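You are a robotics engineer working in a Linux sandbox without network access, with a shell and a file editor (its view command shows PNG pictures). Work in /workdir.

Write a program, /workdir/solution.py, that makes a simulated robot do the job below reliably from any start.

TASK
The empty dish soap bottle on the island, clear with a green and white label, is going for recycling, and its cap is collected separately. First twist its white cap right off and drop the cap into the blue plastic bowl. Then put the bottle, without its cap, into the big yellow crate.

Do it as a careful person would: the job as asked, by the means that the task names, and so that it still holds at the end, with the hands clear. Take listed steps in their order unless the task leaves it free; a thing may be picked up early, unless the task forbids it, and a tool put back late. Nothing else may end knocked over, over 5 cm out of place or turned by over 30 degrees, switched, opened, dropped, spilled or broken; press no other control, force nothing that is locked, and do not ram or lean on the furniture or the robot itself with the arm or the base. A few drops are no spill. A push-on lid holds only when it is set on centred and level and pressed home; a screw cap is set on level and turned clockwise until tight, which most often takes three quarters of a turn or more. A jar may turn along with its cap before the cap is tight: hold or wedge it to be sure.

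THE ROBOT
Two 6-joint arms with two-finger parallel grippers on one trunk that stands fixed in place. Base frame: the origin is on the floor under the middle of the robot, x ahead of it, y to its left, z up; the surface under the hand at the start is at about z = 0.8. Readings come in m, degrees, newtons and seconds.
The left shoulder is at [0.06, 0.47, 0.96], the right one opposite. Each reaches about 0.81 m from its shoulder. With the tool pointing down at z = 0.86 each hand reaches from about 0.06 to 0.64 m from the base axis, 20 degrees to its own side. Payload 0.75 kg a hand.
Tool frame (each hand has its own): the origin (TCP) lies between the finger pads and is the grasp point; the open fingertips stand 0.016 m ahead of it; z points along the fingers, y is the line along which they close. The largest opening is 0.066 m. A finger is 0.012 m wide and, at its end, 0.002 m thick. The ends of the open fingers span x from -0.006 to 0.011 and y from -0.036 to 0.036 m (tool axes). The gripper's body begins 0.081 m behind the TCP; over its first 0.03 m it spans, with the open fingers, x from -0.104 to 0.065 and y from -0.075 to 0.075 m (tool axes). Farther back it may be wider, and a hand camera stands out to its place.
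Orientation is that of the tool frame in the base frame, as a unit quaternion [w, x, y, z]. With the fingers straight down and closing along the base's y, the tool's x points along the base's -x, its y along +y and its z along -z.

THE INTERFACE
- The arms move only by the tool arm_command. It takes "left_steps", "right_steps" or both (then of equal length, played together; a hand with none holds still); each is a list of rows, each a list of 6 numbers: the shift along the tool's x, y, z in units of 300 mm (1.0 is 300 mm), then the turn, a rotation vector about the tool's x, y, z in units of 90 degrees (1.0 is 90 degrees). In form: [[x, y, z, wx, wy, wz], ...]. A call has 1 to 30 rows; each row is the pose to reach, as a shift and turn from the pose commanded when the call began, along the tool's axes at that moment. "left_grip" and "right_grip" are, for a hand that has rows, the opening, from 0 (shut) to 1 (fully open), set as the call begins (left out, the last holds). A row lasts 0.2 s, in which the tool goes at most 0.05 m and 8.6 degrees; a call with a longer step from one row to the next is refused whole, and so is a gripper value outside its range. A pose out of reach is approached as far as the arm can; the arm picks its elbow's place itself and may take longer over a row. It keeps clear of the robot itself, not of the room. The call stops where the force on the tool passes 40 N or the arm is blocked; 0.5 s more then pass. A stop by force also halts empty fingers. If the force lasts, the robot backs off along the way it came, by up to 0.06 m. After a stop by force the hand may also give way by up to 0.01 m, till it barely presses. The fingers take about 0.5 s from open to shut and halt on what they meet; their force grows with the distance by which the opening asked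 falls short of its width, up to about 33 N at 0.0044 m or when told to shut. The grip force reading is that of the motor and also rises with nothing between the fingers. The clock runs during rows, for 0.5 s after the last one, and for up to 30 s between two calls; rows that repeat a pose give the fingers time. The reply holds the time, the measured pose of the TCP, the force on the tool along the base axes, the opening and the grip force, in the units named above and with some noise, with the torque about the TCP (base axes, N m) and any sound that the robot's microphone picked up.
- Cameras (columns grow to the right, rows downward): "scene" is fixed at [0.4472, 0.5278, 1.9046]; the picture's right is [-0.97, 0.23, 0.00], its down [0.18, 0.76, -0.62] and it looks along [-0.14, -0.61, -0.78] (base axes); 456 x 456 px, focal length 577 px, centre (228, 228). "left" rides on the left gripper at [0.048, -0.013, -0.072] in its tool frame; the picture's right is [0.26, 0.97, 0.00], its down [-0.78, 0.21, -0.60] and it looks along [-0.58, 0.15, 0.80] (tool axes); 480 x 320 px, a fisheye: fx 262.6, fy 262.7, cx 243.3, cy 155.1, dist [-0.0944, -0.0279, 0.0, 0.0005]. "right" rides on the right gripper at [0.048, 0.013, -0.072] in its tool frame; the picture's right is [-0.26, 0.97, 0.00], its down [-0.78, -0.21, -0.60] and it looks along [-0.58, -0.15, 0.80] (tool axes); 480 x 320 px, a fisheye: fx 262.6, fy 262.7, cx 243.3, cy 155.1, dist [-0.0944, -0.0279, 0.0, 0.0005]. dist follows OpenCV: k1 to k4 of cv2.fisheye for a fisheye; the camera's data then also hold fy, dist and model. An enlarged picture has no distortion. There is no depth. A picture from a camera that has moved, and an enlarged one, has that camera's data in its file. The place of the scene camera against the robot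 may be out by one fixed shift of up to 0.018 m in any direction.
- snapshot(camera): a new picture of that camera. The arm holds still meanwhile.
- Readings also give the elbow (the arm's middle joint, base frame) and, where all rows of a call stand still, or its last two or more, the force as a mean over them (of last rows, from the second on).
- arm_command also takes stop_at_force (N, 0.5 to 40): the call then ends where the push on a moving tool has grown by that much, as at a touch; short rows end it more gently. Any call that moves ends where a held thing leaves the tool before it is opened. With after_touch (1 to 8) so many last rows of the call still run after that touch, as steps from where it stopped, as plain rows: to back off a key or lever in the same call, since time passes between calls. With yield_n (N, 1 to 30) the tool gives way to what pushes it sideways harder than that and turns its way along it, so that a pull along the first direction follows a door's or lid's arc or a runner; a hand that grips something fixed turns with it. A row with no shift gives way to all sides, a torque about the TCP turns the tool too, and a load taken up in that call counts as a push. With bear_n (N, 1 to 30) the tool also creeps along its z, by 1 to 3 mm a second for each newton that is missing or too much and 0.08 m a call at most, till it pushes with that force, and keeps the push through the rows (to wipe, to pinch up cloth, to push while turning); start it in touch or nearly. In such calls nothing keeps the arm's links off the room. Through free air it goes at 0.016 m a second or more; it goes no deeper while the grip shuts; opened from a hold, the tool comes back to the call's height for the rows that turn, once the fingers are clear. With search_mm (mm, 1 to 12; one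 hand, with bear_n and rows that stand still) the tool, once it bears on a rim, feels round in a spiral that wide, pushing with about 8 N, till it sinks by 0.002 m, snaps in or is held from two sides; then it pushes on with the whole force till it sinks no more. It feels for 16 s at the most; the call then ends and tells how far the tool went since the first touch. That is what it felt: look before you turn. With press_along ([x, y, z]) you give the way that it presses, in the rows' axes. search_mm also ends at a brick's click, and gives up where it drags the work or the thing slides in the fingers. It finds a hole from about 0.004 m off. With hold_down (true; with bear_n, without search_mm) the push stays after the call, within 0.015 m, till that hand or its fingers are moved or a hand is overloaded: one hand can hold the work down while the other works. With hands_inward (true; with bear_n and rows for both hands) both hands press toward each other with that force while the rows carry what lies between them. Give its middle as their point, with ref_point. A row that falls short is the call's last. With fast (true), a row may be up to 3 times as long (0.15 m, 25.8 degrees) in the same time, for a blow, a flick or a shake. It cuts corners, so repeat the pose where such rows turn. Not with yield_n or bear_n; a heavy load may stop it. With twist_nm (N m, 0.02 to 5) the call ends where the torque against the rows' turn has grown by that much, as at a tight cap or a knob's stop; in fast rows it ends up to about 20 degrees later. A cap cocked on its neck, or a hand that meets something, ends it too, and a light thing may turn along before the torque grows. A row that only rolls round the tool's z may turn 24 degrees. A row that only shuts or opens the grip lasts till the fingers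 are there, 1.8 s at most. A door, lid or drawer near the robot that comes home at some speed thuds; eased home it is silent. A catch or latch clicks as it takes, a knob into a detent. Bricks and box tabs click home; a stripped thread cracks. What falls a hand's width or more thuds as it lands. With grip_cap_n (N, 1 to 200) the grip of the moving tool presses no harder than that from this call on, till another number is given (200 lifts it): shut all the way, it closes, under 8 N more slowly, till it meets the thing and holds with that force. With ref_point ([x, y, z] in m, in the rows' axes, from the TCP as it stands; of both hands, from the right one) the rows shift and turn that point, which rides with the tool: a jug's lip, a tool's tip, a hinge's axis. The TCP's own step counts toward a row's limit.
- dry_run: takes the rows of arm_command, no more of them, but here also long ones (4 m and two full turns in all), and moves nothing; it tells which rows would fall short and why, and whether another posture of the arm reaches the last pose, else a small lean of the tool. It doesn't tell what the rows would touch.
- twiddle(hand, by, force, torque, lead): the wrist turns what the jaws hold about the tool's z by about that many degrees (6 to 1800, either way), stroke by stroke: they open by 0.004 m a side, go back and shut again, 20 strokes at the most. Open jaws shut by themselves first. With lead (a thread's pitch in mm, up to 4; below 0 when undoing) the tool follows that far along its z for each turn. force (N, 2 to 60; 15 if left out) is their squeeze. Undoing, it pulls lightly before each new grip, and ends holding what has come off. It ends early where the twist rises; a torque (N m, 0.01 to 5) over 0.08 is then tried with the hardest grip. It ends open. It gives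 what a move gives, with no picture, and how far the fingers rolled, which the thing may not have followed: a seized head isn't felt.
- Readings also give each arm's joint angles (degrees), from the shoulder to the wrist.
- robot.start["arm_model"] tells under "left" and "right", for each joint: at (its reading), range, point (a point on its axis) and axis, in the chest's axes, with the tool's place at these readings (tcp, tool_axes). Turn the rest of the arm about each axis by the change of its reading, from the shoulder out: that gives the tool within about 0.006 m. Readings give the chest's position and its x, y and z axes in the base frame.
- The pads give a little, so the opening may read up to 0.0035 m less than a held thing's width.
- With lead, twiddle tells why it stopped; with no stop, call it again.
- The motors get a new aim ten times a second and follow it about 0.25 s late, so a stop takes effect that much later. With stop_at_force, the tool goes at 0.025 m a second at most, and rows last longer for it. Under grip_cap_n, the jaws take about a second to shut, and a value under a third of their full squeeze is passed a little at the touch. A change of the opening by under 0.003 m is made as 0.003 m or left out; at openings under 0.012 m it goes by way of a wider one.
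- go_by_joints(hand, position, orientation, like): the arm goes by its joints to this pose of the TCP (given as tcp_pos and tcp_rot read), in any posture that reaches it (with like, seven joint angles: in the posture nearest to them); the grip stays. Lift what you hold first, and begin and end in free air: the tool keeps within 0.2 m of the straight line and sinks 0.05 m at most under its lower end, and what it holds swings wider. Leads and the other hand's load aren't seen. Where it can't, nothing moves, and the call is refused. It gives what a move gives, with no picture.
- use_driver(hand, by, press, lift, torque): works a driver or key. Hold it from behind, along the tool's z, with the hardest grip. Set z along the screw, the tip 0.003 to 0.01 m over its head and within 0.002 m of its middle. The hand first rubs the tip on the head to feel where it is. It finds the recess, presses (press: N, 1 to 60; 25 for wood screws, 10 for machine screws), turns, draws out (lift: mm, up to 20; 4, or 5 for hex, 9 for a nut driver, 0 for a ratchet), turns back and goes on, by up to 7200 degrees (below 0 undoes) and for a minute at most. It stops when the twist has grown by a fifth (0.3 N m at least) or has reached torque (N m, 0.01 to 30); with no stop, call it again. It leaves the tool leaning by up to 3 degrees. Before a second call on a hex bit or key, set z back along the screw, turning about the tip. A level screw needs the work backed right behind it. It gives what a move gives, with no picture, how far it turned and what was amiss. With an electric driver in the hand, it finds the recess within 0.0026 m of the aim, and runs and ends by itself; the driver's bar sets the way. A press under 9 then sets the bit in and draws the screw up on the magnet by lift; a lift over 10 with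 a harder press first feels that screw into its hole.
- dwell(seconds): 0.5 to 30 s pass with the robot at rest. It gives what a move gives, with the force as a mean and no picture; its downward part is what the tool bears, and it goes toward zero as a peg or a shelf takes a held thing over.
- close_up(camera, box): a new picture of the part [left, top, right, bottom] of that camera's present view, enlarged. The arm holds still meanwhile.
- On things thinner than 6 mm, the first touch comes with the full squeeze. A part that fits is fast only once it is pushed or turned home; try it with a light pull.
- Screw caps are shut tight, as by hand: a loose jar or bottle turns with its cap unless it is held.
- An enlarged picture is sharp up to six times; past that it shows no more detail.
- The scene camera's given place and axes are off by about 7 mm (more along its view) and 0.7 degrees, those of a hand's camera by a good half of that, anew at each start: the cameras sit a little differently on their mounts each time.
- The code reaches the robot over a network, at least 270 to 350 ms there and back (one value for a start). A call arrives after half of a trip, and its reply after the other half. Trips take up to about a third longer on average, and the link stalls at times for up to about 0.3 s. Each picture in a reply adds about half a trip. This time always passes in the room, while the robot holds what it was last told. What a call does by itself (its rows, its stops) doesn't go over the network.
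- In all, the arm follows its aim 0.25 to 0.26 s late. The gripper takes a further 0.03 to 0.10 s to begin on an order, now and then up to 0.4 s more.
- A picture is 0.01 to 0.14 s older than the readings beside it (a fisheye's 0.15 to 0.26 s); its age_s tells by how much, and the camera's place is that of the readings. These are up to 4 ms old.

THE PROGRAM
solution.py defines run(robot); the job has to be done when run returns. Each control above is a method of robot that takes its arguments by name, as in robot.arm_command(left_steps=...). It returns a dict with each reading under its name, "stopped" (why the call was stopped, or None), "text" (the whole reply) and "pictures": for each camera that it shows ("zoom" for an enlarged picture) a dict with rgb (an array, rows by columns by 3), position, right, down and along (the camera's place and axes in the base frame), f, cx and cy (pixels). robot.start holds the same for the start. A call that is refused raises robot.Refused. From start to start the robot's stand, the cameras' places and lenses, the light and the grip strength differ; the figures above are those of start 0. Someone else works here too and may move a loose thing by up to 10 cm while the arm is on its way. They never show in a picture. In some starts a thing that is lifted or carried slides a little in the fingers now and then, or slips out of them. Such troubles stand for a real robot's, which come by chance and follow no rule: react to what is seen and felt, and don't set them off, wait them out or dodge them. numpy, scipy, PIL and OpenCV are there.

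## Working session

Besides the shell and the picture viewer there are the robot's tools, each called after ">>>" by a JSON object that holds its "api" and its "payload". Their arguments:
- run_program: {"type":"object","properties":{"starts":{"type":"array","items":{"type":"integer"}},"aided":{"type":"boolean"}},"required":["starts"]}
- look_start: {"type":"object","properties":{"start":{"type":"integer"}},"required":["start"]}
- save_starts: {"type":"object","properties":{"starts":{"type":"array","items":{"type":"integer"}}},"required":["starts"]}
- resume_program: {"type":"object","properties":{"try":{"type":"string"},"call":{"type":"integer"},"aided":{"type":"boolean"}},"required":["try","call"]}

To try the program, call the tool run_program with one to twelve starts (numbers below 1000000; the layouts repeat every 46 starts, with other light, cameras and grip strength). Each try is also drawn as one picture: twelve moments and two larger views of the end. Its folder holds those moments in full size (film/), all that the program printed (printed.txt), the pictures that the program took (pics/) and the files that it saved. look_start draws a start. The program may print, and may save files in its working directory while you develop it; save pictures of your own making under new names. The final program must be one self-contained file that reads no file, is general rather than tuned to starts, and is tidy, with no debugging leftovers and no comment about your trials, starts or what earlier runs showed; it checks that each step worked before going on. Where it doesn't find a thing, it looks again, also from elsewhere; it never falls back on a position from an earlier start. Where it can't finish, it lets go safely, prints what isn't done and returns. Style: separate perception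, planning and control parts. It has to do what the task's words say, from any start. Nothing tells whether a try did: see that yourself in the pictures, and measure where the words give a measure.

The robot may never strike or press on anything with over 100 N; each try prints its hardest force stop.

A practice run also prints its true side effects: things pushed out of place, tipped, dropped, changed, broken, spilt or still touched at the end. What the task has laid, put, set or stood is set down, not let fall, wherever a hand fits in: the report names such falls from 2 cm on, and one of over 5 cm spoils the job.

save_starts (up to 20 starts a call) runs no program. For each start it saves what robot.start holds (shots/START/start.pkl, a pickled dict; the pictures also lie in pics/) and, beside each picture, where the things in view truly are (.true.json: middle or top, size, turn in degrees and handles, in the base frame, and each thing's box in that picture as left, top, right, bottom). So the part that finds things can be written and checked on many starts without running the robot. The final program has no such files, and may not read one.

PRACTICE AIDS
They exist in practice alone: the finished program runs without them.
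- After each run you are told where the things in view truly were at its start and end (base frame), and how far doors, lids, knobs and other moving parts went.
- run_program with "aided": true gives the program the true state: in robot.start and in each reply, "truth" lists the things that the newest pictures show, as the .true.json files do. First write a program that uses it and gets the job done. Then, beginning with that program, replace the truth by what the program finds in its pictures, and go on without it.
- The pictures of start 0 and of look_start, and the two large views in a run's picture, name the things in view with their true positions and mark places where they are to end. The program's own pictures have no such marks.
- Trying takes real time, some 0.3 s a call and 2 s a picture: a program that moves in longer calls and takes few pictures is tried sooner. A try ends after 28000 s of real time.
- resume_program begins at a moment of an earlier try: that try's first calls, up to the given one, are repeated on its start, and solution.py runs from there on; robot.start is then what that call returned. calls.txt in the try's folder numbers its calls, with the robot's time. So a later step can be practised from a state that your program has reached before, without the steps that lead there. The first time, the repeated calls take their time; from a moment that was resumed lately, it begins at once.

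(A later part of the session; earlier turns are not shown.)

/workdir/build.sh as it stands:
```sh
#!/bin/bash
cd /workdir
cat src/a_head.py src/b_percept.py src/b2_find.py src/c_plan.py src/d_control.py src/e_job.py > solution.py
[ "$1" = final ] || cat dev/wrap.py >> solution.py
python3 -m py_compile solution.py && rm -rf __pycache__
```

```bash
cd /workdir && sed -n 761,1414p solution.py | head -c 29500
```

```text
def route(side, start, end, step):
    """Poses from one to another, swung round the shoulder, so that the wrist stays in its arm's plane."""
    shoulder = SHOULDERS[side]
    sweep = (bearing(side, end.point) - bearing(side, start.point) + 180) % 360 - 180
    unswept = rotation(-sweep * UP)
    shift = unswept @ (end.point - shoulder) - (start.point - shoulder)
    turn = rotation_vector(start.axes.T @ unswept @ end.axes)
    arc = np.radians(abs(sweep)) * max(spread_of(side, start.point), spread_of(side, end.point))
    count = int(np.ceil(max(np.hypot(np.linalg.norm(shift), arc) / step, (np.linalg.norm(turn) + abs(sweep)) / 8, 1)))
    poses = []
    for share in np.arange(1, count + 1) / count:
        swept = rotation(share * sweep * UP)
        poses.append(Pose(shoulder + swept @ (start.point - shoulder + share * shift),
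                          swept @ start.axes @ rotation(share * turn)))
    return poses


def clearance(side, pose, obstacles):
    """How far the hand and the forearm keep from obstacles, each of which gives its distance from points."""
    forearm = pose.backed(HAND_LENGTH).point - np.outer((0.06, 0.12, 0.18), level(bearing(side, pose.point)))
    centres = np.vstack([pose.point + HAND_BALLS[:, :3] @ pose.axes.T, forearm])
    radii = np.r_[HAND_BALLS[:, 3], np.full(len(forearm), 0.035)]
    return min(np.min(distance(centres) - radii) for distance in obstacles)


def descent(side, pose):
    """The waypoints by which a hand comes from a clear height down to a pose."""
    near = drawn_in(side, pose.backed(0.10))
    return [raised(side, near), near, pose]


def roomiest(side, poses, obstacles, waypoints):
    """The first pose that the arm reaches with room to spare on its way there, else the least tight one, or None."""
    def room(pose):
        way = [p for start, end in itertools.pairwise(waypoints(pose)) for p in route(side, start, end, 0.03)]
        return min(0.012, *(clearance(side, p, obstacles) for p in way))

    best = max((pose for pose in poses if slack(side, pose) > LEAST_SLACK), key=room, default=None)
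    return best if best and room(best) > -0.01 else None


def riding(pose, thing):
    """Gives the pose that belongs to a later sighting of a thing as this pose belongs to this one."""
    def grasp(later):
        turn = swing(thing.axis, later.axis)
        return Pose(later.foot + turn @ (pose.point - thing.foot), turn @ pose.axes)
    return grasp


def moved_with(thing, before, after):
    """Where a held thing is when the tool has gone from one pose to another."""
    turn = after.axes @ before.axes.T
    return replace(thing, foot=after.point + turn @ (thing.foot - before.point), axis=turn @ thing.axis)


def holding_grasp(bottle):
    """The left hand is nearly level and holds with its fingertips, which keeps its body clear of the right hand."""
    return aimed("left", bottle.at(HOLD_GRIP), 7, bottle.axis).backed(0.004)


def cap_grasp(bottle):
    upright = aimed("right", bottle.at(CAP_GRIP), 90)
    return Pose(upright.point, swing(UP, bottle.axis) @ upright.axes)


def carrying_grasp(bottle):
    return aimed("right", bottle.at(CARRY_GRIP), 57, bottle.axis)


def lying_grasps(bottle):
    """Ways for the right hand to take a lying bottle from above, the best first."""
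    for pitch, height in itertools.product((90, 80, 70), (0.10, 0.08, 0.12, 0.06, 0.14)):
        _, natural, z = aimed("right", bottle.at(height), pitch).axes.T
        y = unit(np.cross(z, bottle.axis))
        y = y if y @ natural > 0 else -y
        yield Pose(bottle.at(height), np.column_stack([np.cross(y, z), y, z]))


def loose_cap_grasps(side, cap):
    """Ways to take the cap off the table with the fingertips, the best first."""
    middle = cap.at((CAP_TOP - CAP_BOTTOM) / 2)
    steep = [aimed(side, middle, 90).rolled(roll) for roll in (0, 45, -45, 90, -90, 135, -135)]
    return [pose.backed(0.009) for pose in steep + [aimed(side, middle, pitch) for pitch in (75, 60, 45)]]


def drop_poses(side, bowl):
    """Poses from which the cap falls into the bowl, the lowest and most central first."""
    return [standing_off(side, bowl.foot, back, up, pitch)
            for up in (0.085, 0.11, 0.14, 0.18) for back in (0.015, 0.04) for pitch in range(70, 24, -5)]


def lifted(side, pose):
    """The pose through which a hand comes to a low pose, and leaves it."""
    return drawn_in(side, pose.shifted(0.08 * UP))


def over_bowl(side, bowl, up=0.23):
    """A pose from which a hand's camera sees into the bowl, as steep as the arm's reach allows."""
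    poses = [standing_off(side, bowl.foot, 0.12, up, pitch) for pitch in (75, 70, 65, 60)]
    return next((pose for pose in poses if slack(side, pose) > LEAST_SLACK), drawn_in(side, poses[-1]))


def over_bottle(bottle):
    """A clear pose from which the right hand's camera sees the bottle."""
    back, pitch = (0.07, 75) if bottle.upright else (0.06, 90)
    return drawn_in("right", standing_off("right", at_height(bottle.at(MIDDLE), CLEAR_HEIGHT), back, 0.02, pitch))


def workroom(point):
    """How far within both hands' reach a bottle at a point is, for the left to hold it and the right to open it."""
    return min(LEVEL_REACH - spread_of("left", point), slack("right", cap_grasp(Sighting(point, UP))) - 0.005)


def work_place(bowl, crate):
    """The best place for opening the bottle, on the table between the bowl and the crate."""
    places = np.linspace(bowl.foot, crate.foot, 60)
    return max(places, key=lambda p: min(workroom(p), *(c.outside(p, c.height) - 0.06 for c in (bowl, crate))))


def hang(bottle, tool):
    """How far a held bottle reaches below the TCP."""
    return tool.point[2] - min(bottle.foot[2], bottle.at(BODY_TOP)[2]) + BODY_RADIUS * np.hypot(*bottle.axis[:2])

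# ------------------------------------------------------------------------------------------------- control

class Setback(Exception):
    """Something didn't work out: a move ended early, a thing wasn't where it had been, or a grasp didn't hold."""


class Link:
    """Calls the robot and keeps its latest readings."""

    def __init__(self, robot):
        self.robot, self.readings = robot, robot.start

    def call(self, name, **arguments):
        try:
            reply = getattr(self.robot, name)(**arguments)
        except self.robot.Refused as refusal:
            raise Setback(refusal) from refusal
        if "left_tcp_pos" in reply:
            self.readings = reply
        return reply


class SceneCamera:
    """The fixed camera."""

    def __init__(self, link):
        self.link = link

    def _enlarge(self, box):
        return View(self.link.call("close_up", camera="scene", box=box)["pictures"]["zoom"])

    def look(self):
        return View(self.link.call("snapshot", camera="scene")["pictures"]["scene"], self._enlarge)


class Arm:
    """One arm with its gripper and its camera."""

    def __init__(self, link, side):
        self.link, self.side = link, side
        view = View(link.readings["pictures"][side])
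        self.mount = Pose(self.pose.local(view.eye), self.pose.axes.T @ view.axes)
        self.finger_pictures = []
        self.camera_offset = np.zeros(3)
        self._calibrate(view, self.pose)

    def _reading(self, name):
        return self.link.readings[f"{self.side}_{name}"]

    @property
    def pose(self):
        w, x, y, z = self._reading("tcp_rot")
        return Pose(np.array(self._reading("tcp_pos"), float), Rotation.from_quat([x, y, z, w]).as_matrix())

    @property
    def opening(self):
        return self._reading("gripper_width")

    def _calibrate(self, view, tool):
        """Refines the camera's place on the hand from the first few pictures of the open fingers."""
        if self.opening > 0.065 and len(self.finger_pictures) < 4:
            self.finger_pictures.append(np.clip(view.log.max(axis=2), np.log(42), np.log(150)))
            offset, support = camera_offset(view, tool, self.opening, np.mean(self.finger_pictures, axis=0))
            if support > FAIR:
                self.camera_offset = offset

    def look(self):
        view = View(self.link.call("snapshot", camera=self.side)["pictures"][self.side])
        axes = view.axes @ self.mount.axes.T
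        self._calibrate(view, Pose(view.eye - axes @ self.mount.point, axes))
        view.eye = view.eye + axes @ self.camera_offset
        return view

    def _call(self, name, **arguments):
        if stopped := self.link.call(name, **arguments)["stopped"]:
            raise Setback(f"a move ended early ({stopped})")

    def _command(self, rows, grip=None):
        """Plays rows of a shift in metres and a turn in degrees."""
        arguments = {f"{self.side}_steps": (np.array(rows, float) / np.repeat([0.3, 90.0], 3)).tolist()}
        if grip is not None:
            arguments[f"{self.side}_grip"] = float(grip)
        self._call("arm_command", **arguments)

    def _follow(self, waypoints, step):
        poses = [self.pose]
        for waypoint in waypoints:
            poses += route(self.side, poses[-1], waypoint, step)
        for first in range(0, len(poses) - 1, 30):
            start = poses[first]
            self._command([[*start.local(pose.point), *rotation_vector(start.axes.T @ pose.axes)]
                           for pose in poses[first + 1:first + 31]])

    def _arrive(self, target, step):
        """Makes up for a large lag of the soft joints, and checks that the hand got there."""
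        if np.linalg.norm(self.pose.point - target.point) > 0.022:
            self._follow([target], step)
        if np.linalg.norm(self.pose.point - target.point) > 0.035:
            raise Setback(f"the {self.side} hand fell short of its aim")

    def move(self, *waypoints, step=0.035):
        """Goes through the poses, by at most `step` a row."""
        self._follow(waypoints, step)
        self._arrive(waypoints[-1], step)

    def ease_to(self, target):
        """Comes to a pose in two stages; the second takes up what the joints' friction left of the first."""
        poses = route(self.side, self.pose, target, np.linalg.norm(target.point - self.pose.point) / 4.9 + 1e-4)
        self._follow([poses[len(poses) // 2]], 0.02)
        self.move(target, step=0.02)

    def settle_at(self, point):
        """Takes up the few millimetres by which the soft joints have let the hand creep from a point."""
        for _ in range(3):
            if np.all(np.abs(self.pose.point - point) < (0.004, 0.004, 0.003)):
                return
            self._follow([Pose(point, self.pose.axes)], 0.004)

    def swing_to(self, target):
        """Goes to a pose joint by joint, which takes the wrist through its stretched-out posture."""
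        x, y, z, w = Rotation.from_matrix(target.axes).as_quat().tolist()
        posture = [*self._reading("joint angles")[:4], 0.0, 0.0, 0.0]
        self._call("go_by_joints", hand=self.side, position=target.point.tolist(), orientation=[w, x, y, z],
                   like=posture)
        self._arrive(target, 0.02)

    def home_in(self, thing, track, grasp, standoffs, tolerance):
        """Comes to the grasp of a thing by the hand's camera, with a new look at each stand-off.

        `track(view, thing)` sights the thing anew, and `grasp(thing)` is the pose that takes it. The tolerance is
        along the tool's axes. The hand lines up before its fingers pass the thing. Returns the last sighting.
        """
        def sighted():
            if self._reading("wrist_force")[2] > 20:
                raise Setback(f"the {self.side} hand met something on its way down")
            if seen := track(self.look(), thing):
                return seen
            raise Setback(f"the {self.side} hand lost sight of what it went for")

        def sighted_from(standoff):
            self.ease_to(grasp(thing).backed(standoff))
            return sighted()

        def miss():
            return np.abs(self.pose.local(grasp(thing).point)) / tolerance

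        for standoff in standoffs:
            thing = sighted_from(standoff)
        if miss()[1] > 2:
            thing = sighted_from(standoffs[-1])
        thing = sighted_from(0.0)
        for allowance in (1.0, 1.0, 1.5, 1.5):
            if np.all(miss() < allowance):
                break
            self.move(grasp(thing).backed(0.02), grasp(thing), step=0.012)
            thing = sighted()
        if np.any(miss() > 2):
            raise Setback(f"the {self.side} hand didn't come close enough to its grasp")
        return thing

    def lower_to(self, highest, lowest):
        """Lowers the hand in short steps between two heights, until it or what it holds stands on something."""
        self.ease_to(Pose(at_height(self.pose.point, highest), self.pose.axes))
        for _ in range(int((highest - lowest) / 0.004) + 4):
            height, push = self.pose.point[2], self._reading("wrist_force")[2]
            if height < lowest:
                return
            self._follow([self.pose.shifted(-0.006 * UP)], 0.003)
            if height - self.pose.point[2] < 0.003 and self._reading("wrist_force")[2] > np.clip(push, 6, 9) + 5:
                return

    def roll(self, angle, rise=0.0, pace=15.0):
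        """Rolls the tool about its own axis while it draws back by `rise`."""
        count = int(np.ceil(abs(angle) / pace))
        self._command([[0, 0, -rise * k / count, 0, 0, angle * k / count] for k in range(1, count + 1)])

    def grip(self, opening):
        """Sets the fingers' opening, from 0 to 1."""
        self._command([[0] * 6], grip=opening)

    def take(self, widths, name):
        """Shuts the fingers and checks that they came to rest at a thing's width."""
        self.grip(0)
        self.check_hold(widths, name)

    def check_hold(self, widths, name):
        if not within(self.opening, widths):
            raise Setback(f"the {self.side} hand doesn't have the {name}")

    def release(self):
        """Opens the fingers and backs out along them."""
        self.grip(1)
        if self.pose.point[2] < CLEAR_HEIGHT:
            self.move(drawn_in(self.side, self.pose.backed(0.08)), step=0.015)

    def park(self):
        """Rises clear of the things on the table and goes to the arm's own side."""
        if self._reading("joint angles")[5] < 10:
            self.swing_to(standing_off(self.side, self.pose.point, 0.10, 0.11, 55))
        self.move(raised(self.side, self.pose), parked(self.side))


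# ------------------------------------------------------------------------------------------------- the job

BODY_WIDTHS, BOTTLE_WIDTHS = (0.045, 0.062), (0.015, 0.062)
CAP_WIDTHS, LOOSE_CAP_WIDTHS = (0.026, 0.036), (0.010, 0.037)
STROKE, THREAD_LEAD = 160.0, 0.004        # how far the wrist rolls to either side; the cap's rise in a turn
BODY_SLIDE, FULL_SLIDE = 0.032, 0.075     # how far the bottle slides in the fingers to its cone, and to its lip
ATTEMPTS = 5


class GiveUp(Exception):
    """The job cannot go on."""


class Job:
    """The job's steps. Each begins with a look at how things stand, so it can be begun again after a setback."""

    def __init__(self, robot):
        link = Link(robot)
        self.scene = SceneCamera(link)
        self.left, self.right = Arm(link, "left"), Arm(link, "right")
        self.bottle = self.bowl = self.crate = None   # where each was last seen
        self.cap_turned = False
        self.cap_arm = None                           # the arm that took the freed cap
        self.bottle_grasp = None                      # where the right hand took the bottle that it carries

    # Looking for things

    def views(self):
        """Ever more thorough looks: the fixed camera's, the same with the arms out of its way, then the hands'."""
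        yield self.scene.look()
        self.right.park()
        self.left.park()
        yield self.scene.look()
        for arm in (self.right, self.left):
            views = []
            for pose in vantages(arm.side):
                arm.move(pose)
                views.append(arm.look())
            arm.park()
            yield from views

    def search(self, find, name):
        for view in self.views():
            if found := find(view):
                return found
        raise GiveUp(f"the {name} is nowhere to be seen")

    def resight_bottle(self, arm, shape, pivot):
        """The bottle as a hand's camera shows it from near."""
        if not (seen := refind_bottle(arm.look(), self.bottle, shape, pivot)):
            raise Setback(f"the {arm.side} hand doesn't see the bottle where it should be")
        self.bottle = rested(seen)
        return seen

    # Twisting the cap off

    def remove_cap(self):
        if self.cap_in_hand():
            return
        self.bowl, self.crate = self.search(find_bowl, "bowl"), self.search(find_crate, "crate")
        self.bottle = self.search(find_bottle, "bottle")
        if self.cap_turned and not self.bottle.capped:
            return
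        if not self.bottle.upright:
            raise GiveUp("the bottle lies on its side")
        seen = self.face_bottle()
        if workroom(self.bottle.foot) < 0:
            self.bring_within_reach()
            seen = self.face_bottle()
        held = self.hold_bottle(seen)
        self.unscrew(held, self.grasp_cap())
        self.left.release()
        self.left.park()

    def face_bottle(self):
        """Brings the left hand before the bottle and returns the bottle as that hand sees it."""
        foot = self.bottle.foot
        self.left.move(standing_off("left", foot, 0.22, 0.33, 65), standing_off("left", foot, 0.18, 0.23, 48))
        return self.resight_bottle(self.left, capped_bottle, HOLD_GRIP)

    def bring_within_reach(self):
        """Stands the bottle where both hands reach it."""
        self.left.park()
        self.pick_up_bottle(capped_bottle)
        self.carry_bottle(work_place(self.bowl, self.crate), self.bottle_grasp.point[2] + 0.04)
        self.set_bottle_down(TABLE_Z)
        self.right.park()

    def hold_bottle(self, seen):
        """Takes the bottle's body in the left hand and returns the bottle as that hand sees it."""
        left, track = self.left, partial(follow, shape=capped_bottle, pivot=HOLD_GRIP)
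        left.swing_to(holding_grasp(seen).backed(0.12))
        if not (seen := track(left.look(), seen)):
            raise Setback("the bottle isn't where it was")
        seen = left.home_in(seen, track, holding_grasp, (0.075, 0.04), (0.008, 0.003, 0.005))
        left.take(BODY_WIDTHS, "bottle")
        self.bottle = rested(seen)
        return seen

    def grasp_cap(self):
        """Takes the cap in the right hand and returns the point at which that hand holds it best."""
        right, track = self.right, partial(follow, shape=capped_bottle, pivot=CAP_TOP)
        right.move(drawn_in("right", standing_off("right", self.bottle.at(CAP_GRIP), 0.04, 0.08, 90)))
        seen = self.resight_bottle(right, capped_bottle, CAP_TOP)
        seen = right.home_in(seen, track, cap_grasp, (0.04,), (0.003, 0.004, 0.0035))
        right.take(CAP_WIDTHS, "cap")
        return cap_grasp(seen).point

    def unscrew(self, held, grasp_point):
        """Turns the cap anticlockwise, stroke by stroke, until it lifts off, and takes it clear of the bottle."""
        right = self.right
        turned_before, self.cap_turned = self.cap_turned, True
        right.roll(-STROKE, THREAD_LEAD * STROKE / 360)
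        strokes = 0
        while not ((strokes or turned_before) and self.cap_lifts(held)):
            if (strokes := strokes + 1) > 4:
                raise Setback("the cap doesn't come off")
            right.grip(0.66)
            right.roll(2 * STROKE, pace=23)
            right.settle_at(grasp_point)
            right.take(CAP_WIDTHS, "cap")
            right.roll(-2 * STROKE, THREAD_LEAD * 2 * STROKE / 360)
        self.cap_arm = right
        right.move(right.pose.backed(0.02), step=0.007)
        right.move(standing_off("right", right.pose.point, 0.04, 0.025, 90).rolled(-STROKE), step=0.02)
        right.roll(STROKE, pace=20)

    def cap_lifts(self, held):
        """Pulls the cap lightly and tells whether it rose without the bottle; if not, the hand goes back."""
        def heights():
            label = fit_near(self.left.look(), held, label_outline, LABEL_TOP)
            label_z = label.at(LABEL_TOP)[2] if label else np.nan
            return np.array([self.right.pose.point[2], self.left.pose.point[2], label_z])

        start, before = self.right.pose, heights()
        self.right.move(start.backed(0.012), step=0.004)
        cap_rise, hand_rise, label_rise = heights() - before
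        if cap_rise - (hand_rise if np.isnan(label_rise) else label_rise) > 0.005:
            return True
        self.right.move(start, step=0.004)
        return False

    # Dropping the cap into the bowl

    def cap_in_hand(self):
        return self.cap_arm is not None and within(self.cap_arm.opening, LOOSE_CAP_WIDTHS)

    def bin_cap(self):
        self.bowl = self.search(find_bowl, "bowl")
        if not self.cap_in_hand():
            self.bottle = self.search(find_bottle, "bottle")
            cap = self.search(self.find_fallen_cap, "cap")
            if self.bowl.contains(cap.foot):
                return
            self.pick_up_cap(cap)
        arm = self.cap_arm
        self.bring_over_bowl(arm)
        self.cap_arm = None
        arm.grip(1)
        arm.move(lifted(arm.side, arm.pose), over_bowl(arm.side, self.bowl))
        if not find_cap_in_bowl(arm.look()):
            raise Setback("the cap isn't to be seen in the bowl")
        if arm is self.left:
            arm.park()
        else:
            arm.move(raised(arm.side, arm.pose))

    def bring_over_bowl(self, arm):
        """Carries the cap to just over the bowl's middle, following the bowl with the hand's camera."""
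        side, above = arm.side, over_bowl(arm.side, self.bowl)
        arm.move(raised(side, arm.pose), raised(side, above), above)
        aim = None
        for _ in range(4):
            arm.check_hold(LOOSE_CAP_WIDTHS, "cap")
            view = arm.look()
            view.hide(arm.pose.backed(-0.008).point, 0.022)
            if not (seen := find_bowl(view)):
                raise Setback("the bowl isn't where it was")
            if aim and np.linalg.norm(seen.foot - self.bowl.foot) < 0.03:
                return
            self.bowl = seen
            aim = roomiest(side, drop_poses(side, seen), [partial(bottle_distance, self.bottle)],
                           lambda end: [arm.pose, lifted(side, end), end])
            if not aim:
                raise GiveUp("the hand doesn't get over the bowl")
            arm.move(lifted(side, aim))
            arm.ease_to(aim)
        raise Setback("the hand didn't come to rest over the bowl")

    def find_fallen_cap(self, view):
        """The cap in the bowl, or else on the free strip of the table along which the job's things stand."""
        def allowed(points):
            on_strip = np.abs(points[..., 0] - self.crate.foot[0] - 0.02) < 0.13
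            return on_strip & in_plain_view(view, points, [self.bowl.distance, partial(bottle_distance, self.bottle)])

        foot = self.bottle.foot
        return find_cap_in_bowl(view) or find_loose_cap(view.closer(foot, 0.3), foot, 0.4, allowed)

    def pick_up_cap(self, cap):
        """Takes the cap off the table with the nearer hand that has room for it."""
        def track(view, last):
            return find_loose_cap(view, last.foot, 0.05)

        obstacles = [self.bowl.distance, self.crate.distance, partial(bottle_distance, self.bottle)]
        for arm in sorted((self.left, self.right), key=lambda arm: spread_of(arm.side, cap.foot)):
            if pose := roomiest(arm.side, loose_cap_grasps(arm.side, cap), obstacles, partial(descent, arm.side)):
                break
        else:
            raise GiveUp("neither hand gets at the cap")
        (self.left if arm is self.right else self.right).park()
        arm.move(raised(arm.side, arm.pose), descent(arm.side, pose)[0])
        arm.home_in(cap, track, riding(pose.shifted(0.025 * UP), cap), (0.075, 0.03), (0.005, 0.008, 0.01))
        arm.lower_to(pose.point[2] + 0.012, pose.point[2] - 0.002)
        arm.take(LOOSE_CAP_WIDTHS, "cap")
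        self.cap_arm = arm
        arm.move(lifted(arm.side, arm.pose), step=0.015)

    # Putting the bottle into the crate

    def crate_bottle(self):
        right = self.right
        self.bottle, self.crate = self.search(find_bottle, "bottle"), self.search(find_crate, "crate")
        if not self.crate.contains(self.bottle.at(MIDDLE)):
            self.pick_up_bottle(open_bottle)
            height = TABLE_Z + CRATE_HEIGHT + hang(self.bottle, self.bottle_grasp) + FULL_SLIDE
            self.carry_bottle(self.crate.foot, height)
            seen = find_crate(self.scene.look())
            if seen and np.linalg.norm(seen.foot - self.crate.foot) > 0.04:
                self.crate = seen
                right.move(carried("right", self.bottle_grasp, seen.foot, height))
            self.set_bottle_down(TABLE_Z + CRATE_FLOOR)
            right.move(raised("right", right.pose), over_bottle(self.bottle))
            self.resight_bottle(right, open_bottle, MIDDLE)
            if not self.crate.contains(self.bottle.at(MIDDLE)):
                raise Setback("the bottle isn't in the crate")
        right.park()

    def pick_up_bottle(self, shape):
        """Takes the bottle's body in the right hand."""
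        right = self.right
        right.move(over_bottle(self.bottle))
        seen = self.resight_bottle(right, shape, LABEL_TOP)
        if seen.upright:
            grasp, shape = carrying_grasp, upper_bottle
        elif pose := roomiest("right", lying_grasps(self.bottle), [self.bowl.distance, self.crate.distance],
                              partial(descent, "right")):
            grasp = riding(pose, self.bottle)
            right.move(descent("right", pose)[0])
        else:
            raise GiveUp("the hand has no room to take the bottle")
        track = partial(follow, shape=shape, pivot=LABEL_TOP)
        seen = right.home_in(seen, track, grasp, (0.08, 0.04), (0.005, 0.003, 0.005))
        pose = right.pose
        right.take(BODY_WIDTHS, "bottle")
        self.bottle, self.bottle_grasp = seen, pose

    def carry_bottle(self, place, height):
        """Lifts the bottle until the TCP is at a height, and takes it over a place."""
        right, grasp = self.right, self.bottle_grasp
        right.move(right.pose.shifted(0.04 * UP), step=0.01)
        for stop in (right.pose.point, place):
            right.check_hold(BOTTLE_WIDTHS, "bottle")
            right.move(carried("right", grasp, stop, height))

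    def set_bottle_down(self, floor):
        """Lowers the bottle by feel onto a floor right below it, lets go and backs off."""
        right, grasp = self.right, self.bottle_grasp
        standing = floor + hang(self.bottle, grasp)
        right.move(carried("right", grasp, right.pose.point, standing + FULL_SLIDE))
        right.check_hold(BOTTLE_WIDTHS, "bottle")
        right.lower_to(standing + (BODY_SLIDE if within(right.opening, BODY_WIDTHS) else FULL_SLIDE), standing - 0.004)
        self.bottle, self.bottle_grasp = rested(moved_with(self.bottle, grasp, right.pose)), None
        right.release()

    # Setbacks

    def insist(self, step):
        for _ in range(ATTEMPTS):
            try:
                return step()
            except Setback as setback:
                print(f"Setback: {setback}.")
                self.clear_hands()
        raise GiveUp("there were too many setbacks")

    def clear_hands(self):
        """Puts a carried bottle back, lets go of all but a freed cap, and parks both arms."""
        if self.bottle_grasp:
            with suppress(Setback):
                self.carry_bottle(self.bottle_grasp.point, self.right.pose.point[2])
                self.set_bottle_down(TABLE_Z)
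            self.bottle_grasp = None
        for arm in (self.right, self.left):
            if not (arm is self.cap_arm and self.cap_in_hand()):
                with suppress(Setback):
                    arm.release()
            with suppress(Setback):
                arm.park()

    def let_go(self):
        """Lays a cap that is still held down where the bowl was last seen, and clears the hands."""
        if self.cap_in_hand():
            arm = self.cap_arm
            with suppress(Setback):
                arm.park()
                above = over_bowl(arm.side, self.bowl)
                arm.move(raised(arm.side, above), above)
                arm.lower_to(TABLE_Z + 0.045, TABLE_Z + 0.025)
        self.cap_arm = None
        self.clear_hands()


def run(robot):
    job = Job(robot)
    steps = {"twisting the cap off": job.remove_cap,
             "dropping the cap into the bowl": job.bin_cap,
             "putting the bottle into the crate": job.crate_bottle}
    undone = list(steps)
    for name, step in steps.items():
        try:
            job.insist(step)
            undone.remove(name)
        except GiveUp as reason:
            print(f"Gave up {name}, because {reason}.")
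            job.let_go()
            if step == job.remove_cap:
                break
    print(f"Not done: {', '.join(undone)}." if undone else "The cap is in the bowl and the bottle is in the crate.")
```

```bash
cd /workdir && tail -c 200 src/c_plan.py | cat -A | tail -3; head -3 src/d_control.py | cut -c1-40; ls -d */027* tries/* 2>/dev/null | tail -14; cat dev/n.sh; cat dev/ev14* | head -40
```

```text
    """How far a held bottle reaches below the TCP."""$
    return tool.point[2] - min(bottle.foot[2], bottle.at(BODY_TOP)[2]) + BODY_RADIUS * np.hypot(*bottle.axis[:2])$
$
# --------------------------------------

class Setback(Exception):
runs/027_start139
runs/027_start140
runs/027_start141
runs/027_start142
runs/027_start143
runs/027_start144
runs/027_start145
runs/027_start146
runs/027_start147
runs/027_start148
runs/027_start149
runs/027_start150
#!/bin/bash
# n.sh RUN [from] [to] : notes of a run
sed 's/ Mz [-0-9.]*//; s/arm_ //; s/: the force on the tool passed its limit//; s/ (the readings are from after the stop)//; s/out of reach, approached as far as the arm can/OOR/' /workdir/runs/$1*/notes.txt | awk -F'[][]' -v a=${2:-0} -v b=${3:-9999} '$2>=a && $2<=b' | cut -c1-${W:-200}
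# the held cap in the tool frame, from the right camera; and the hand's drift between the two grips
import sys
exec(open('/workdir/dev/load.py').read())
A=[]
for d in sorted(sum((glob.glob(f'/workdir/runs/{a}*') for a in sys.argv[1:]),[])):
    try: s,L=pickle.load(open(d+'/log.pkl','rb'))
    except Exception: continue
    def pose(o):
        w,x,y,z=o['right_tcp_rot']; return Pose(np.array(o['right_tcp_pos']),Rotation.from_quat([x,y,z,w]).as_matrix())
    v0=View(s['pictures']['right']); P0=pose(s); mount=Pose(P0.local(v0.eye),P0.axes.T@v0.axes)
    R=s; z=[]; last=None; held=[]
    for n,k,o in L:
        if n=='fit':
            if k['shape']=='capped_bottle' and k['pivot']>.2 and not z and k['spread']<.01 and k['call'][0]!=last:
                last=k['call'][0]; top=Sighting(o['foot'],o['axis']).at(CAP_TOP)[2]
                v=View(L[last][2]['pictures']['right']); off=(k['eye']-v.eye)@(v.axes@mount.axes.T)
            continue
        if 'right_tcp_pos' in o:
            if k.get('right_grip')==0 and o['right_gripper_width']<.04 and len(z)<3: z.append(o['right_tcp_pos'][2])
            R=o
        if k.get('camera')=='right' and R['right_gripper_width']<.04 and R['right_grip_force']>10:
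            v=View(o['pictures']['right']); ax=v.axes@mount.axes.T; T=Pose(v.eye-ax@mount.point,ax); v.eye=v.eye+ax@off
            f=Aligner(v,cap_outline,Sighting(T.point+(CAP_TOP+.002)*ax[:,2],-ax[:,2]),CAP_TOP,.005,4).best()
            held.append((1000*T.local(f.at(CAP_TOP)),f.support))
    if len(z)>=2 and held:
        A.append((1000*(z[1]-top)-1.8,held[-1][0][2],held[0][0][2],held[-1][0][0],held[-1][1],int(d.split('start')[-1])))
A=np.array(A); A=A[np.argsort(A[:,0])]
print('by readings',np.round(A[:,0],1).tolist()); print('seen (last)',np.round(A[:,1],1).tolist()); print('seen (first)',np.round(A[:,2],1).tolist()); print('x',np.round(A[:,3],1).tolist()); print('start',A[:,5].astype(int).tolist(),'sup',A[:,4].min(),'corr',np.corrcoef(A[:,0],A[:,1])[0,1],'resid',np.mean(A[:,1]-A[:,0]),np.std(A[:,1]-A[:,0]))
```

```bash
cd /workdir && echo >> src/c_plan.py && W=170 dev/n.sh 027_start144 28 72; ls runs/027_start144/pics | grep right | tr '\n' ' '
```

```text
[28] r t=48.2 n 11  [0.3661, -0.0489, 1.0207] F [5.3, 8.7, -3.2] w 0.0306 32.8 q [55, 31, 52, -4, 92, -158]  
[29] r t=49.5 n 1 {'right_grip': 0.66} [0.3669, -0.0496, 1.0211] F [4.5, 6.6, -3.8] w 0.0435 0.1 q [55, 31, 52, -4, 92, -159]  
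[30] r t=53.1 n 14  [0.3663, -0.0503, 1.0228] F [2.5, 4.0, -3.5] w 0.0435 0.0 q [55, 31, 52, -4, 92, 161]  
[31] r t=54.6 n 3  [0.3687, -0.0504, 1.0234] F [-1.4, -1.4, 0.3] w 0.0435 0.0 q [55, 31, 52, -4, 92, 161]  
[32] r t=56.1 n 3  [0.3714, -0.048, 1.022] F [4.8, 8.2, 7.1] w 0.0435 0.1 q [55, 31, 52, -4, 90, 161]  
[33] r t=57.3 n 2  [0.3711, -0.0493, 1.0097] F [9.6, 15.1, 7.6] w 0.0435 0.0 q [55, 31, 55, -4, 89, 161]  
[33] SETTLE [-4.1 -1.   7.4] [ 0.7  0.  -5.7]
[34] r t=59.1 n 1 {'right_grip': 0.0} [0.3708, -0.0483, 1.0077] F [6.3, 11.6, 5.7] w 0.0285 33.1 q [55, 31, 56, -3, 88, 161]  
[35] r t=64.3 n 22  [0.3695, -0.0495, 1.0101] F [5.3, 8.4, 3.2] w 0.0282 32.9 q [55, 31, 56, -4, 88, -158]  
[36]    fit label_outline at [ 0.3702 -0.0512  0.9188] moved [-0.9 -2.1  0.3] axis [3.  2.2] sup 0.81 tool [5.7 0.2 3.6]
[37] r t=66.7 n 4  [0.3688, -0.0506, 1.0194] F [-6.9, -10.4, -8.6] w 0.0282 33.0 q [55, 30, 54, -4, 90, -159]  
[38]    fit label_outline at [ 0.3703 -0.0511  0.9187] moved [-0.8 -2.   0.2] axis [3.3 2.1] sup 0.85 tool [5.6 0.2 3.7]
[39] r t=68.9 n 3  [0.3679, -0.0528, 1.0399] F [-7.7, -11.9, -10.6] w 0.0282 32.5 q [55, 31, 50, -4, 94, -159]  
[40] r t=70.4 n 3  [0.3459, -0.0799, 1.0601] F [15.6, 23.0, 8.7] w 0.0282 33.4 q [54, 27, 51, 0, 102, -160]  
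[41] r t=72.9 n 8  [0.3448, -0.0831, 1.0602] F [6.5, 9.4, 0.1] w 0.0282 33.1 q [54, 27, 51, 0, 102, -1]  
[42] l t=74.2 n 1 {'left_grip': 1.0} [0.3696, -0.049, 0.9241] F [-1.0, 1.1, 2.0] w 0.066 0.0 q [59, 33, 107, -1, -43, 4]  
[43] l t=76.2 n 6  [0.3301, 0.0171, 0.922] F [5.8, -11.9, -8.3] w 0.066 0.0 q [59, 24, 125, -1, -50, 4]  
[44] go_b l t=79.1 n 0  [0.2789, 0.1048, 1.0126] F [-1.1, 0.5, -9.4] w 0.066 0.0 q [59, -6, 112, 0, 41, 0]  
[45] l t=83.2 n 16  [0.3213, 0.4726, 1.156] F [-0.7, -1.1, -9.6] w 0.066 0.1 q [-2, -22, 94, 3, 99, -2]  
[46]    find_bowl (array([0.3924, 0.1493]), 2, '', '')
[47] r t=86.1 n 7  [0.3356, 0.0409, 1.0453] F [6.1, 9.9, 8.0] w 0.0282 32.5 q [62, 33, 47, 0, 79, 0]  
[48]    find_bowl (array([0.3931, 0.1617]), 16, '', '')
[49] r t=88.6 n 5  [0.3841, 0.1457, 0.9632] F [-13.9, -28.8, -4.2] w 0.0282 32.2 q [62, 50, 37, 0, 53, 0]  
[50] r t=90.0 n 3  [0.3871, 0.1517, 0.9241] F [3.5, 5.3, 6.2] w 0.0282 32.4 q [62, 52, 42, 0, 45, 0]  
[51] r t=91.3 n 2  [0.3841, 0.1501, 0.8851] F [3.7, 5.0, 6.5] w 0.0282 32.1 q [62, 53, 48, 0, 39, -1]  
[52]    find_bowl (array([0.3908, 0.1633]), 6, '', '')
[53] r t=93.1 n 1 {'right_grip': 1.0} [0.3844, 0.1496, 0.8834] F [1.8, 1.2, 5.0] w 0.066 0.1 q [62, 53, 48, 0, 39, -1]  
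[54] r t=95.3 n 7  [0.3393, 0.06, 1.0049] F [16.0, 30.2, 6.1] w 0.066 0.0 q [62, 40, 41, 0, 80, 0]  
[55] r t=96.4 n 1  [0.3362, 0.0538, 1.0245] F [0.6, 2.6, -7.0] w 0.066 0.0 q [62, 38, 41, 0, 82, 0]  
[56]    find_bowl (array([0.3928, 0.1629]), 4, '', '')
[56]    find_loose_cap (array([0.4082, 0.181 ]), 0, array([0., 0., 1.]), False)
[57] r t=98.3 n 2  [0.3261, 0.0343, 1.0776] F [0.1, 0.7, -8.2] w 0.066 0.0 q [62, 35, 36, 0, 90, 0]  
[59]    fit capped_bottle at [ 0.3752 -0.0638  0.9146] moved [1.7 0.8 4.6] axis [1.  0.3] sup 0.78 
[59]    fit open_bottle at [ 0.375  -0.0636  0.9149] moved [1.5 1.  4.9] axis [0.6 0.3] sup 0.83 
[59]    find_bottle (array([ 0.376 , -0.0675]), 0, array([0., 0., 1.]), False)
[60]    find_crate (array([ 0.4167, -0.4232]), -1, '', '')
[61] r t=103.9 n 5  [0.3328, -0.1225, 1.1051] F [10.8, 14.5, 6.9] w 0.066 0.0 q [52, 6, 76, 0, 82, 0]  
[62]    fit open_bottle at [ 0.3762 -0.0525  0.9182] moved [ 0.3 15.  -1.8] axis [-2.5  1.3] sup 0.81 tool [-27.    7.6 202.4]
[63] r t=106.7 n 4  [0.3427, -0.1051, 1.0456] F [11.6, 14.1, 5.1] w 0.066 0.0 q [52, 3, 93, 0, 58, -3]  
[64] r t=108.1 n 3  [0.3485, -0.0878, 1.0171] F [5.5, 5.8, 5.2] w 0.066 0.0 q [53, 3, 102, 0, 41, -5]  
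[65]    fit upper_bottle at [ 0.3731 -0.0508  0.9205] moved [-3.1  1.7  2.4] axis [-2.7  1.6] sup 0.79 tool [ 18.8   3.  105.3]
[65]    fit upper_bottle at [ 0.3731 -0.0508  0.9206] moved [-3.2  1.6  2.4] axis [-2.7  1.6] sup 0.79 tool [ 18.8   3.  105.3]
[65]    fit upper_bottle at [ 0.3731 -0.0508  0.9206] moved [ 0.  0. -0.] axis [-2.7  1.6] sup 0.78 tool [ 18.8   3.  105.3]
[66] r t=111.1 n 2  [0.3533, -0.0789, 0.9971] F [-3.2, -5.3, 3.3] w 0.066 0.1 q [53, 6, 102, 0, 38, -6]  
[67] r t=112.4 n 2  [0.3579, -0.0689, 0.972] F [-8.6, -12.9, -0.8] w 0.066 0.0 q [53, 10, 101, 0, 36, -6]  
[68]    fit upper_bottle at [ 0.3705 -0.0499  0.9208] moved [-2.6  0.9  0.3] axis [-2.4  1.9] sup 0.78 tool [ 9.3  0.9 55.2]
[68]    fit upper_bottle at [ 0.3705 -0.0499  0.9208] moved [-2.6  0.9  0.3] axis [-2.3  2. ] sup 0.79 tool [ 9.3  0.9 55.2]
[68]    fit upper_bottle at [ 0.3705 -0.0499  0.9208] moved [-0. -0.  0.] axis [-2.3  2. ] sup 0.80 tool [ 9.3  1.  55.2]
[69] r t=115.7 n 2  [0.365, -0.0571, 0.9547] F [-8.6, -12.8, -0.4] w 0.066 0.1 q [54, 13, 99, 0, 34, -6]  
[70] r t=116.8 n 1  [0.3694, -0.0492, 0.9439] F [-8.3, -12.8, -0.8] w 0.066 0.0 q [54, 16, 97, 0, 34, -5]  
[71]    fit upper_bottle at [ 0.3696 -0.0496  0.9212] moved [-0.9  0.4  0.4] axis [-2.8  1.6] sup 0.77 tool [13.1 -0.5 19.4]
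[71]    fit upper_bottle at [ 0.3697 -0.0496  0.9211] moved [-0.8  0.4  0.3] axis [-2.6  1.4] sup 0.76 tool [13.1 -0.6 19.5]
[71]    fit upper_bottle at [ 0.3696 -0.0495  0.9212] moved [-0.1  0.   0.1] axis [-2.8  1.6] sup 0.75 tool [13.1 -0.5 19.4]
[72] r t=120.5 n 1 {'right_grip': 0.0} [0.3701, -0.0471, 0.9443] F [-8.2, -9.8, 0.7] w 0.0543 32.9 q [54, 16, 97, 0, 34, -5]  
000_right.json 000_right.png 024_right.json 024_right.png 028_right.json 028_right.png 031_right.json 031_right.png 060_right.json 060_right.png 065_right.json 065_right.png 070_right.json 070_right.png 076_right.json 076_right.png 080_right.json 080_right.png 084_right.json 084_right.png 087_right.json 087_right.png 110_right.json 110_right.png 
```

```bash
cd /workdir && for d in runs/02[567]_*; do n=$(grep -n SETTLE $d/notes.txt | head -1 | cut -d: -f1); [ -z "$n" ] && continue; echo -n "${d#runs/} "; grep SETTLE $d/notes.txt | cut -d' ' -f3- | tr '\n' ' '; sed -n "$((n-4)),$((n+1))p" $d/notes.txt | grep -v SETTLE | sed -E 's/.* n ([0-9]+) [^[]*\[[-0-9.]+, [-0-9.]+, ([0-9.]+)\].* w ([0-9.]+).*/n\1:\2/' | tr '\n' ' '; echo; done | cut -c1-170; grep -n "_follow\b" -A12 src/d_control.py | sed -n 1,14p >/dev/null
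```

```text
025_start103 [-0.8 -1.9  0.2] [-0.8 -1.9  0.2] n1:1.0109 n11:1.0124 n1:1.0126 n14:1.0127 n1:1.0124 
025_start104 [-2.4 -0.2  4.2] [1.1 0.9 0.8] n1:1.0244 n14:1.0224 n2:1.0229 n2:1.019 n1:1.0179 
025_start107 [-1.4 -0.7  2.3] [0.1 0.9 4.3] n14:1.0209 n1:1.0213 n1:1.0224 n2:1.0229 n1:1.0228 
025_start113 [ 0.9 -1.   5.7] [-0.   0.2 -1.9] n1:1.0228 n14:1.0235 n2:1.023 n2:1.0159 n1:1.0139 
025_start125 [-1.2 -2.6 -3. ] [1.1 1.1 0.6] n14:1.0122 n2:1.0191 n2:1.0188 n1:1.0158 n1:1.0155 
026_start127 [-3.1  3.3 -1.6] [-3.1  3.3 -1.6] n1:1.0215 n11:1.0223 n1:1.0219 n14:1.0186 n1:1.0187 
026_start128 [-1.3  0.  -2. ] [-1.3  0.  -2. ] n1:1.0124 n11:1.0143 n1:1.0145 n14:1.015 n1:1.0151 
026_start129 [-0.2 -0.8  3.6] [ 0.6  0.2 -2. ] n1:1.0159 n14:1.0185 n1:1.0187 n1:1.0129 n1:1.0127 
026_start130 [-1.7  1.7 -0.1] [-1.7  1.7 -0.1] n1:1.0166 n11:1.0181 n1:1.0181 n14:1.0179 n1:1.0178 
026_start131 [-2.3 -2.2  5.1] [0.9 1.8 2.2] n14:1.0222 n2:1.0223 n2:1.0228 n2:1.0193 n1:1.0181 
026_start132 [-1.1  1.5  5.1] [-0.5  0.8  1.9] n11:1.0216 n1:1.0216 n14:1.022 n2:1.0188 n1:1.0183 
026_start133 [-2.2 -0.9  3.5] [1.1 0.8 3.9] n14:1.0212 n2:1.0214 n2:1.0217 n2:1.0216 n1:1.0215 
026_start134 [-1.9 -1.3 -3.3] [-0.9 -0.3 -0.7] n11:1.0162 n1:1.0163 n14:1.0152 n2:1.0178 n1:1.0178 
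026_start135 [-5.4  1.3  5. ] [0.7 0.7 2.8] n1:1.025 n14:1.0261 n2:1.0266 n2:1.0239 n1:1.0236 
026_start136 [-2.3 -0.4  6.2] [-0.8  0.6 -1.5] n1:1.0202 n14:1.0209 n2:1.0197 n2:1.0132 n1:1.0128 
026_start137 [-0.8 -2.6  5.1] [-0.   1.1 -2.1] n14:1.0242 n2:1.0245 n2:1.0237 n2:1.017 n1:1.0163 
026_start138 [-2.2 -0.2  7.4] [-0.4 -0.   2.7] n11:1.0223 n1:1.024 n14:1.0262 n2:1.0215 n1:1.0212 
027_start139 [ 0.6 -1.1 -0.3] [ 0.6 -1.1 -0.3] n1:1.013 n11:1.0152 n1:1.0153 n14:1.0161 n1:1.0161 
027_start140 [ 1.  -0.5 -0.2] [ 1.  -0.5 -0.2] n1:1.0138 n11:1.0151 n1:1.015 n14:1.0142 n1:1.0143 
027_start141 [-2.9 -1.3  6.4] [0.1 0.6 2. ] n1:1.0227 n14:1.0238 n2:1.0233 n2:1.0194 n1:1.0196 
027_start142 [-2.  -1.8  4.3] [0.9 1.6 1.8] n14:1.0196 n2:1.0198 n2:1.0189 n1:1.0171 n1:1.0161 
027_start143 [ 2.  -1.  -3.8] [-1.2 -0.6 -1.3] n1:1.0132 n14:1.0106 n2:1.0106 n2:1.0131 n1:1.0142 
027_start144 [-4.1 -1.   7.4] [ 0.7  0.  -5.7] n14:1.0228 n3:1.0234 n3:1.022 n2:1.0097 n1:1.0077 
027_start145 [ 0.5 -1.1  1.5] [ 0.5 -1.1  1.5] n1:1.0164 n11:1.0184 n1:1.0185 n14:1.0189 n1:1.0189 
027_start146 [-2.3 -2.8  0.8] [-2.3 -2.8  0.8] n1:1.0151 n11:1.0174 n1:1.0156 n14:1.015 n1:1.0149 
027_start147 [ 1.1 -0.6  4.6] [-0.   0.1 -2. ] n1:1.0197 n14:1.0206 n2:1.0193 n1:1.014 n1:1.0134 
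027_start148 [-2.3 -2.1 -0.8] [-2.3 -2.1 -0.8] n1:1.0137 n11:1.0154 n1:1.0159 n14:1.0169 n1:1.0169 
027_start149 [ 1.1 -1.4  0.8] [ 1.1 -1.4  0.8] n1:1.0177 n11:1.0196 n1:1.0197 n14:1.0183 n1:1.0182 
027_start150 [-2.   0.5  6.9] [-0.3 -1.6 -1.5] n14:1.0244 n2:1.0219 n2:1.0106 n2:1.016 n1:1.0178 
```

```bash
cd /workdir && python3 - <<'E'
p='src/d_control.py'; s=open(p).read()
old='''creep from a point."""
        for _ in range(3):'''
assert s.count(old)==1
open(p,'w').write(s.replace(old,old.replace('range(3)','range(5)')))
E
./build.sh final && awk 'length>120' solution.py | wc -l && grep -nE "open\(|pickle|truth|imwrite|\.save|log\.pkl|start [0-9]" solution.py; grep -n -B3 -A3 -- "--- control" solution.py | cut -c1-60; tail -3 solution.py; md5sum solution.py
```

```text
0
883-    return tool.point[2] - min(bottle.foot[2], bottle.at
884-
885-
886:# ------------------------------------------------------
887-
888-class Setback(Exception):
889-    """Something didn't work out: a move ended early, a 
            if step == job.remove_cap:
                break
    print(f"Not done: {', '.join(undone)}." if undone else "The cap is in the bowl and the bottle is in the crate.")
1bea58c4c7f8634fdabacbd6ba2b11d3  solution.py
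```

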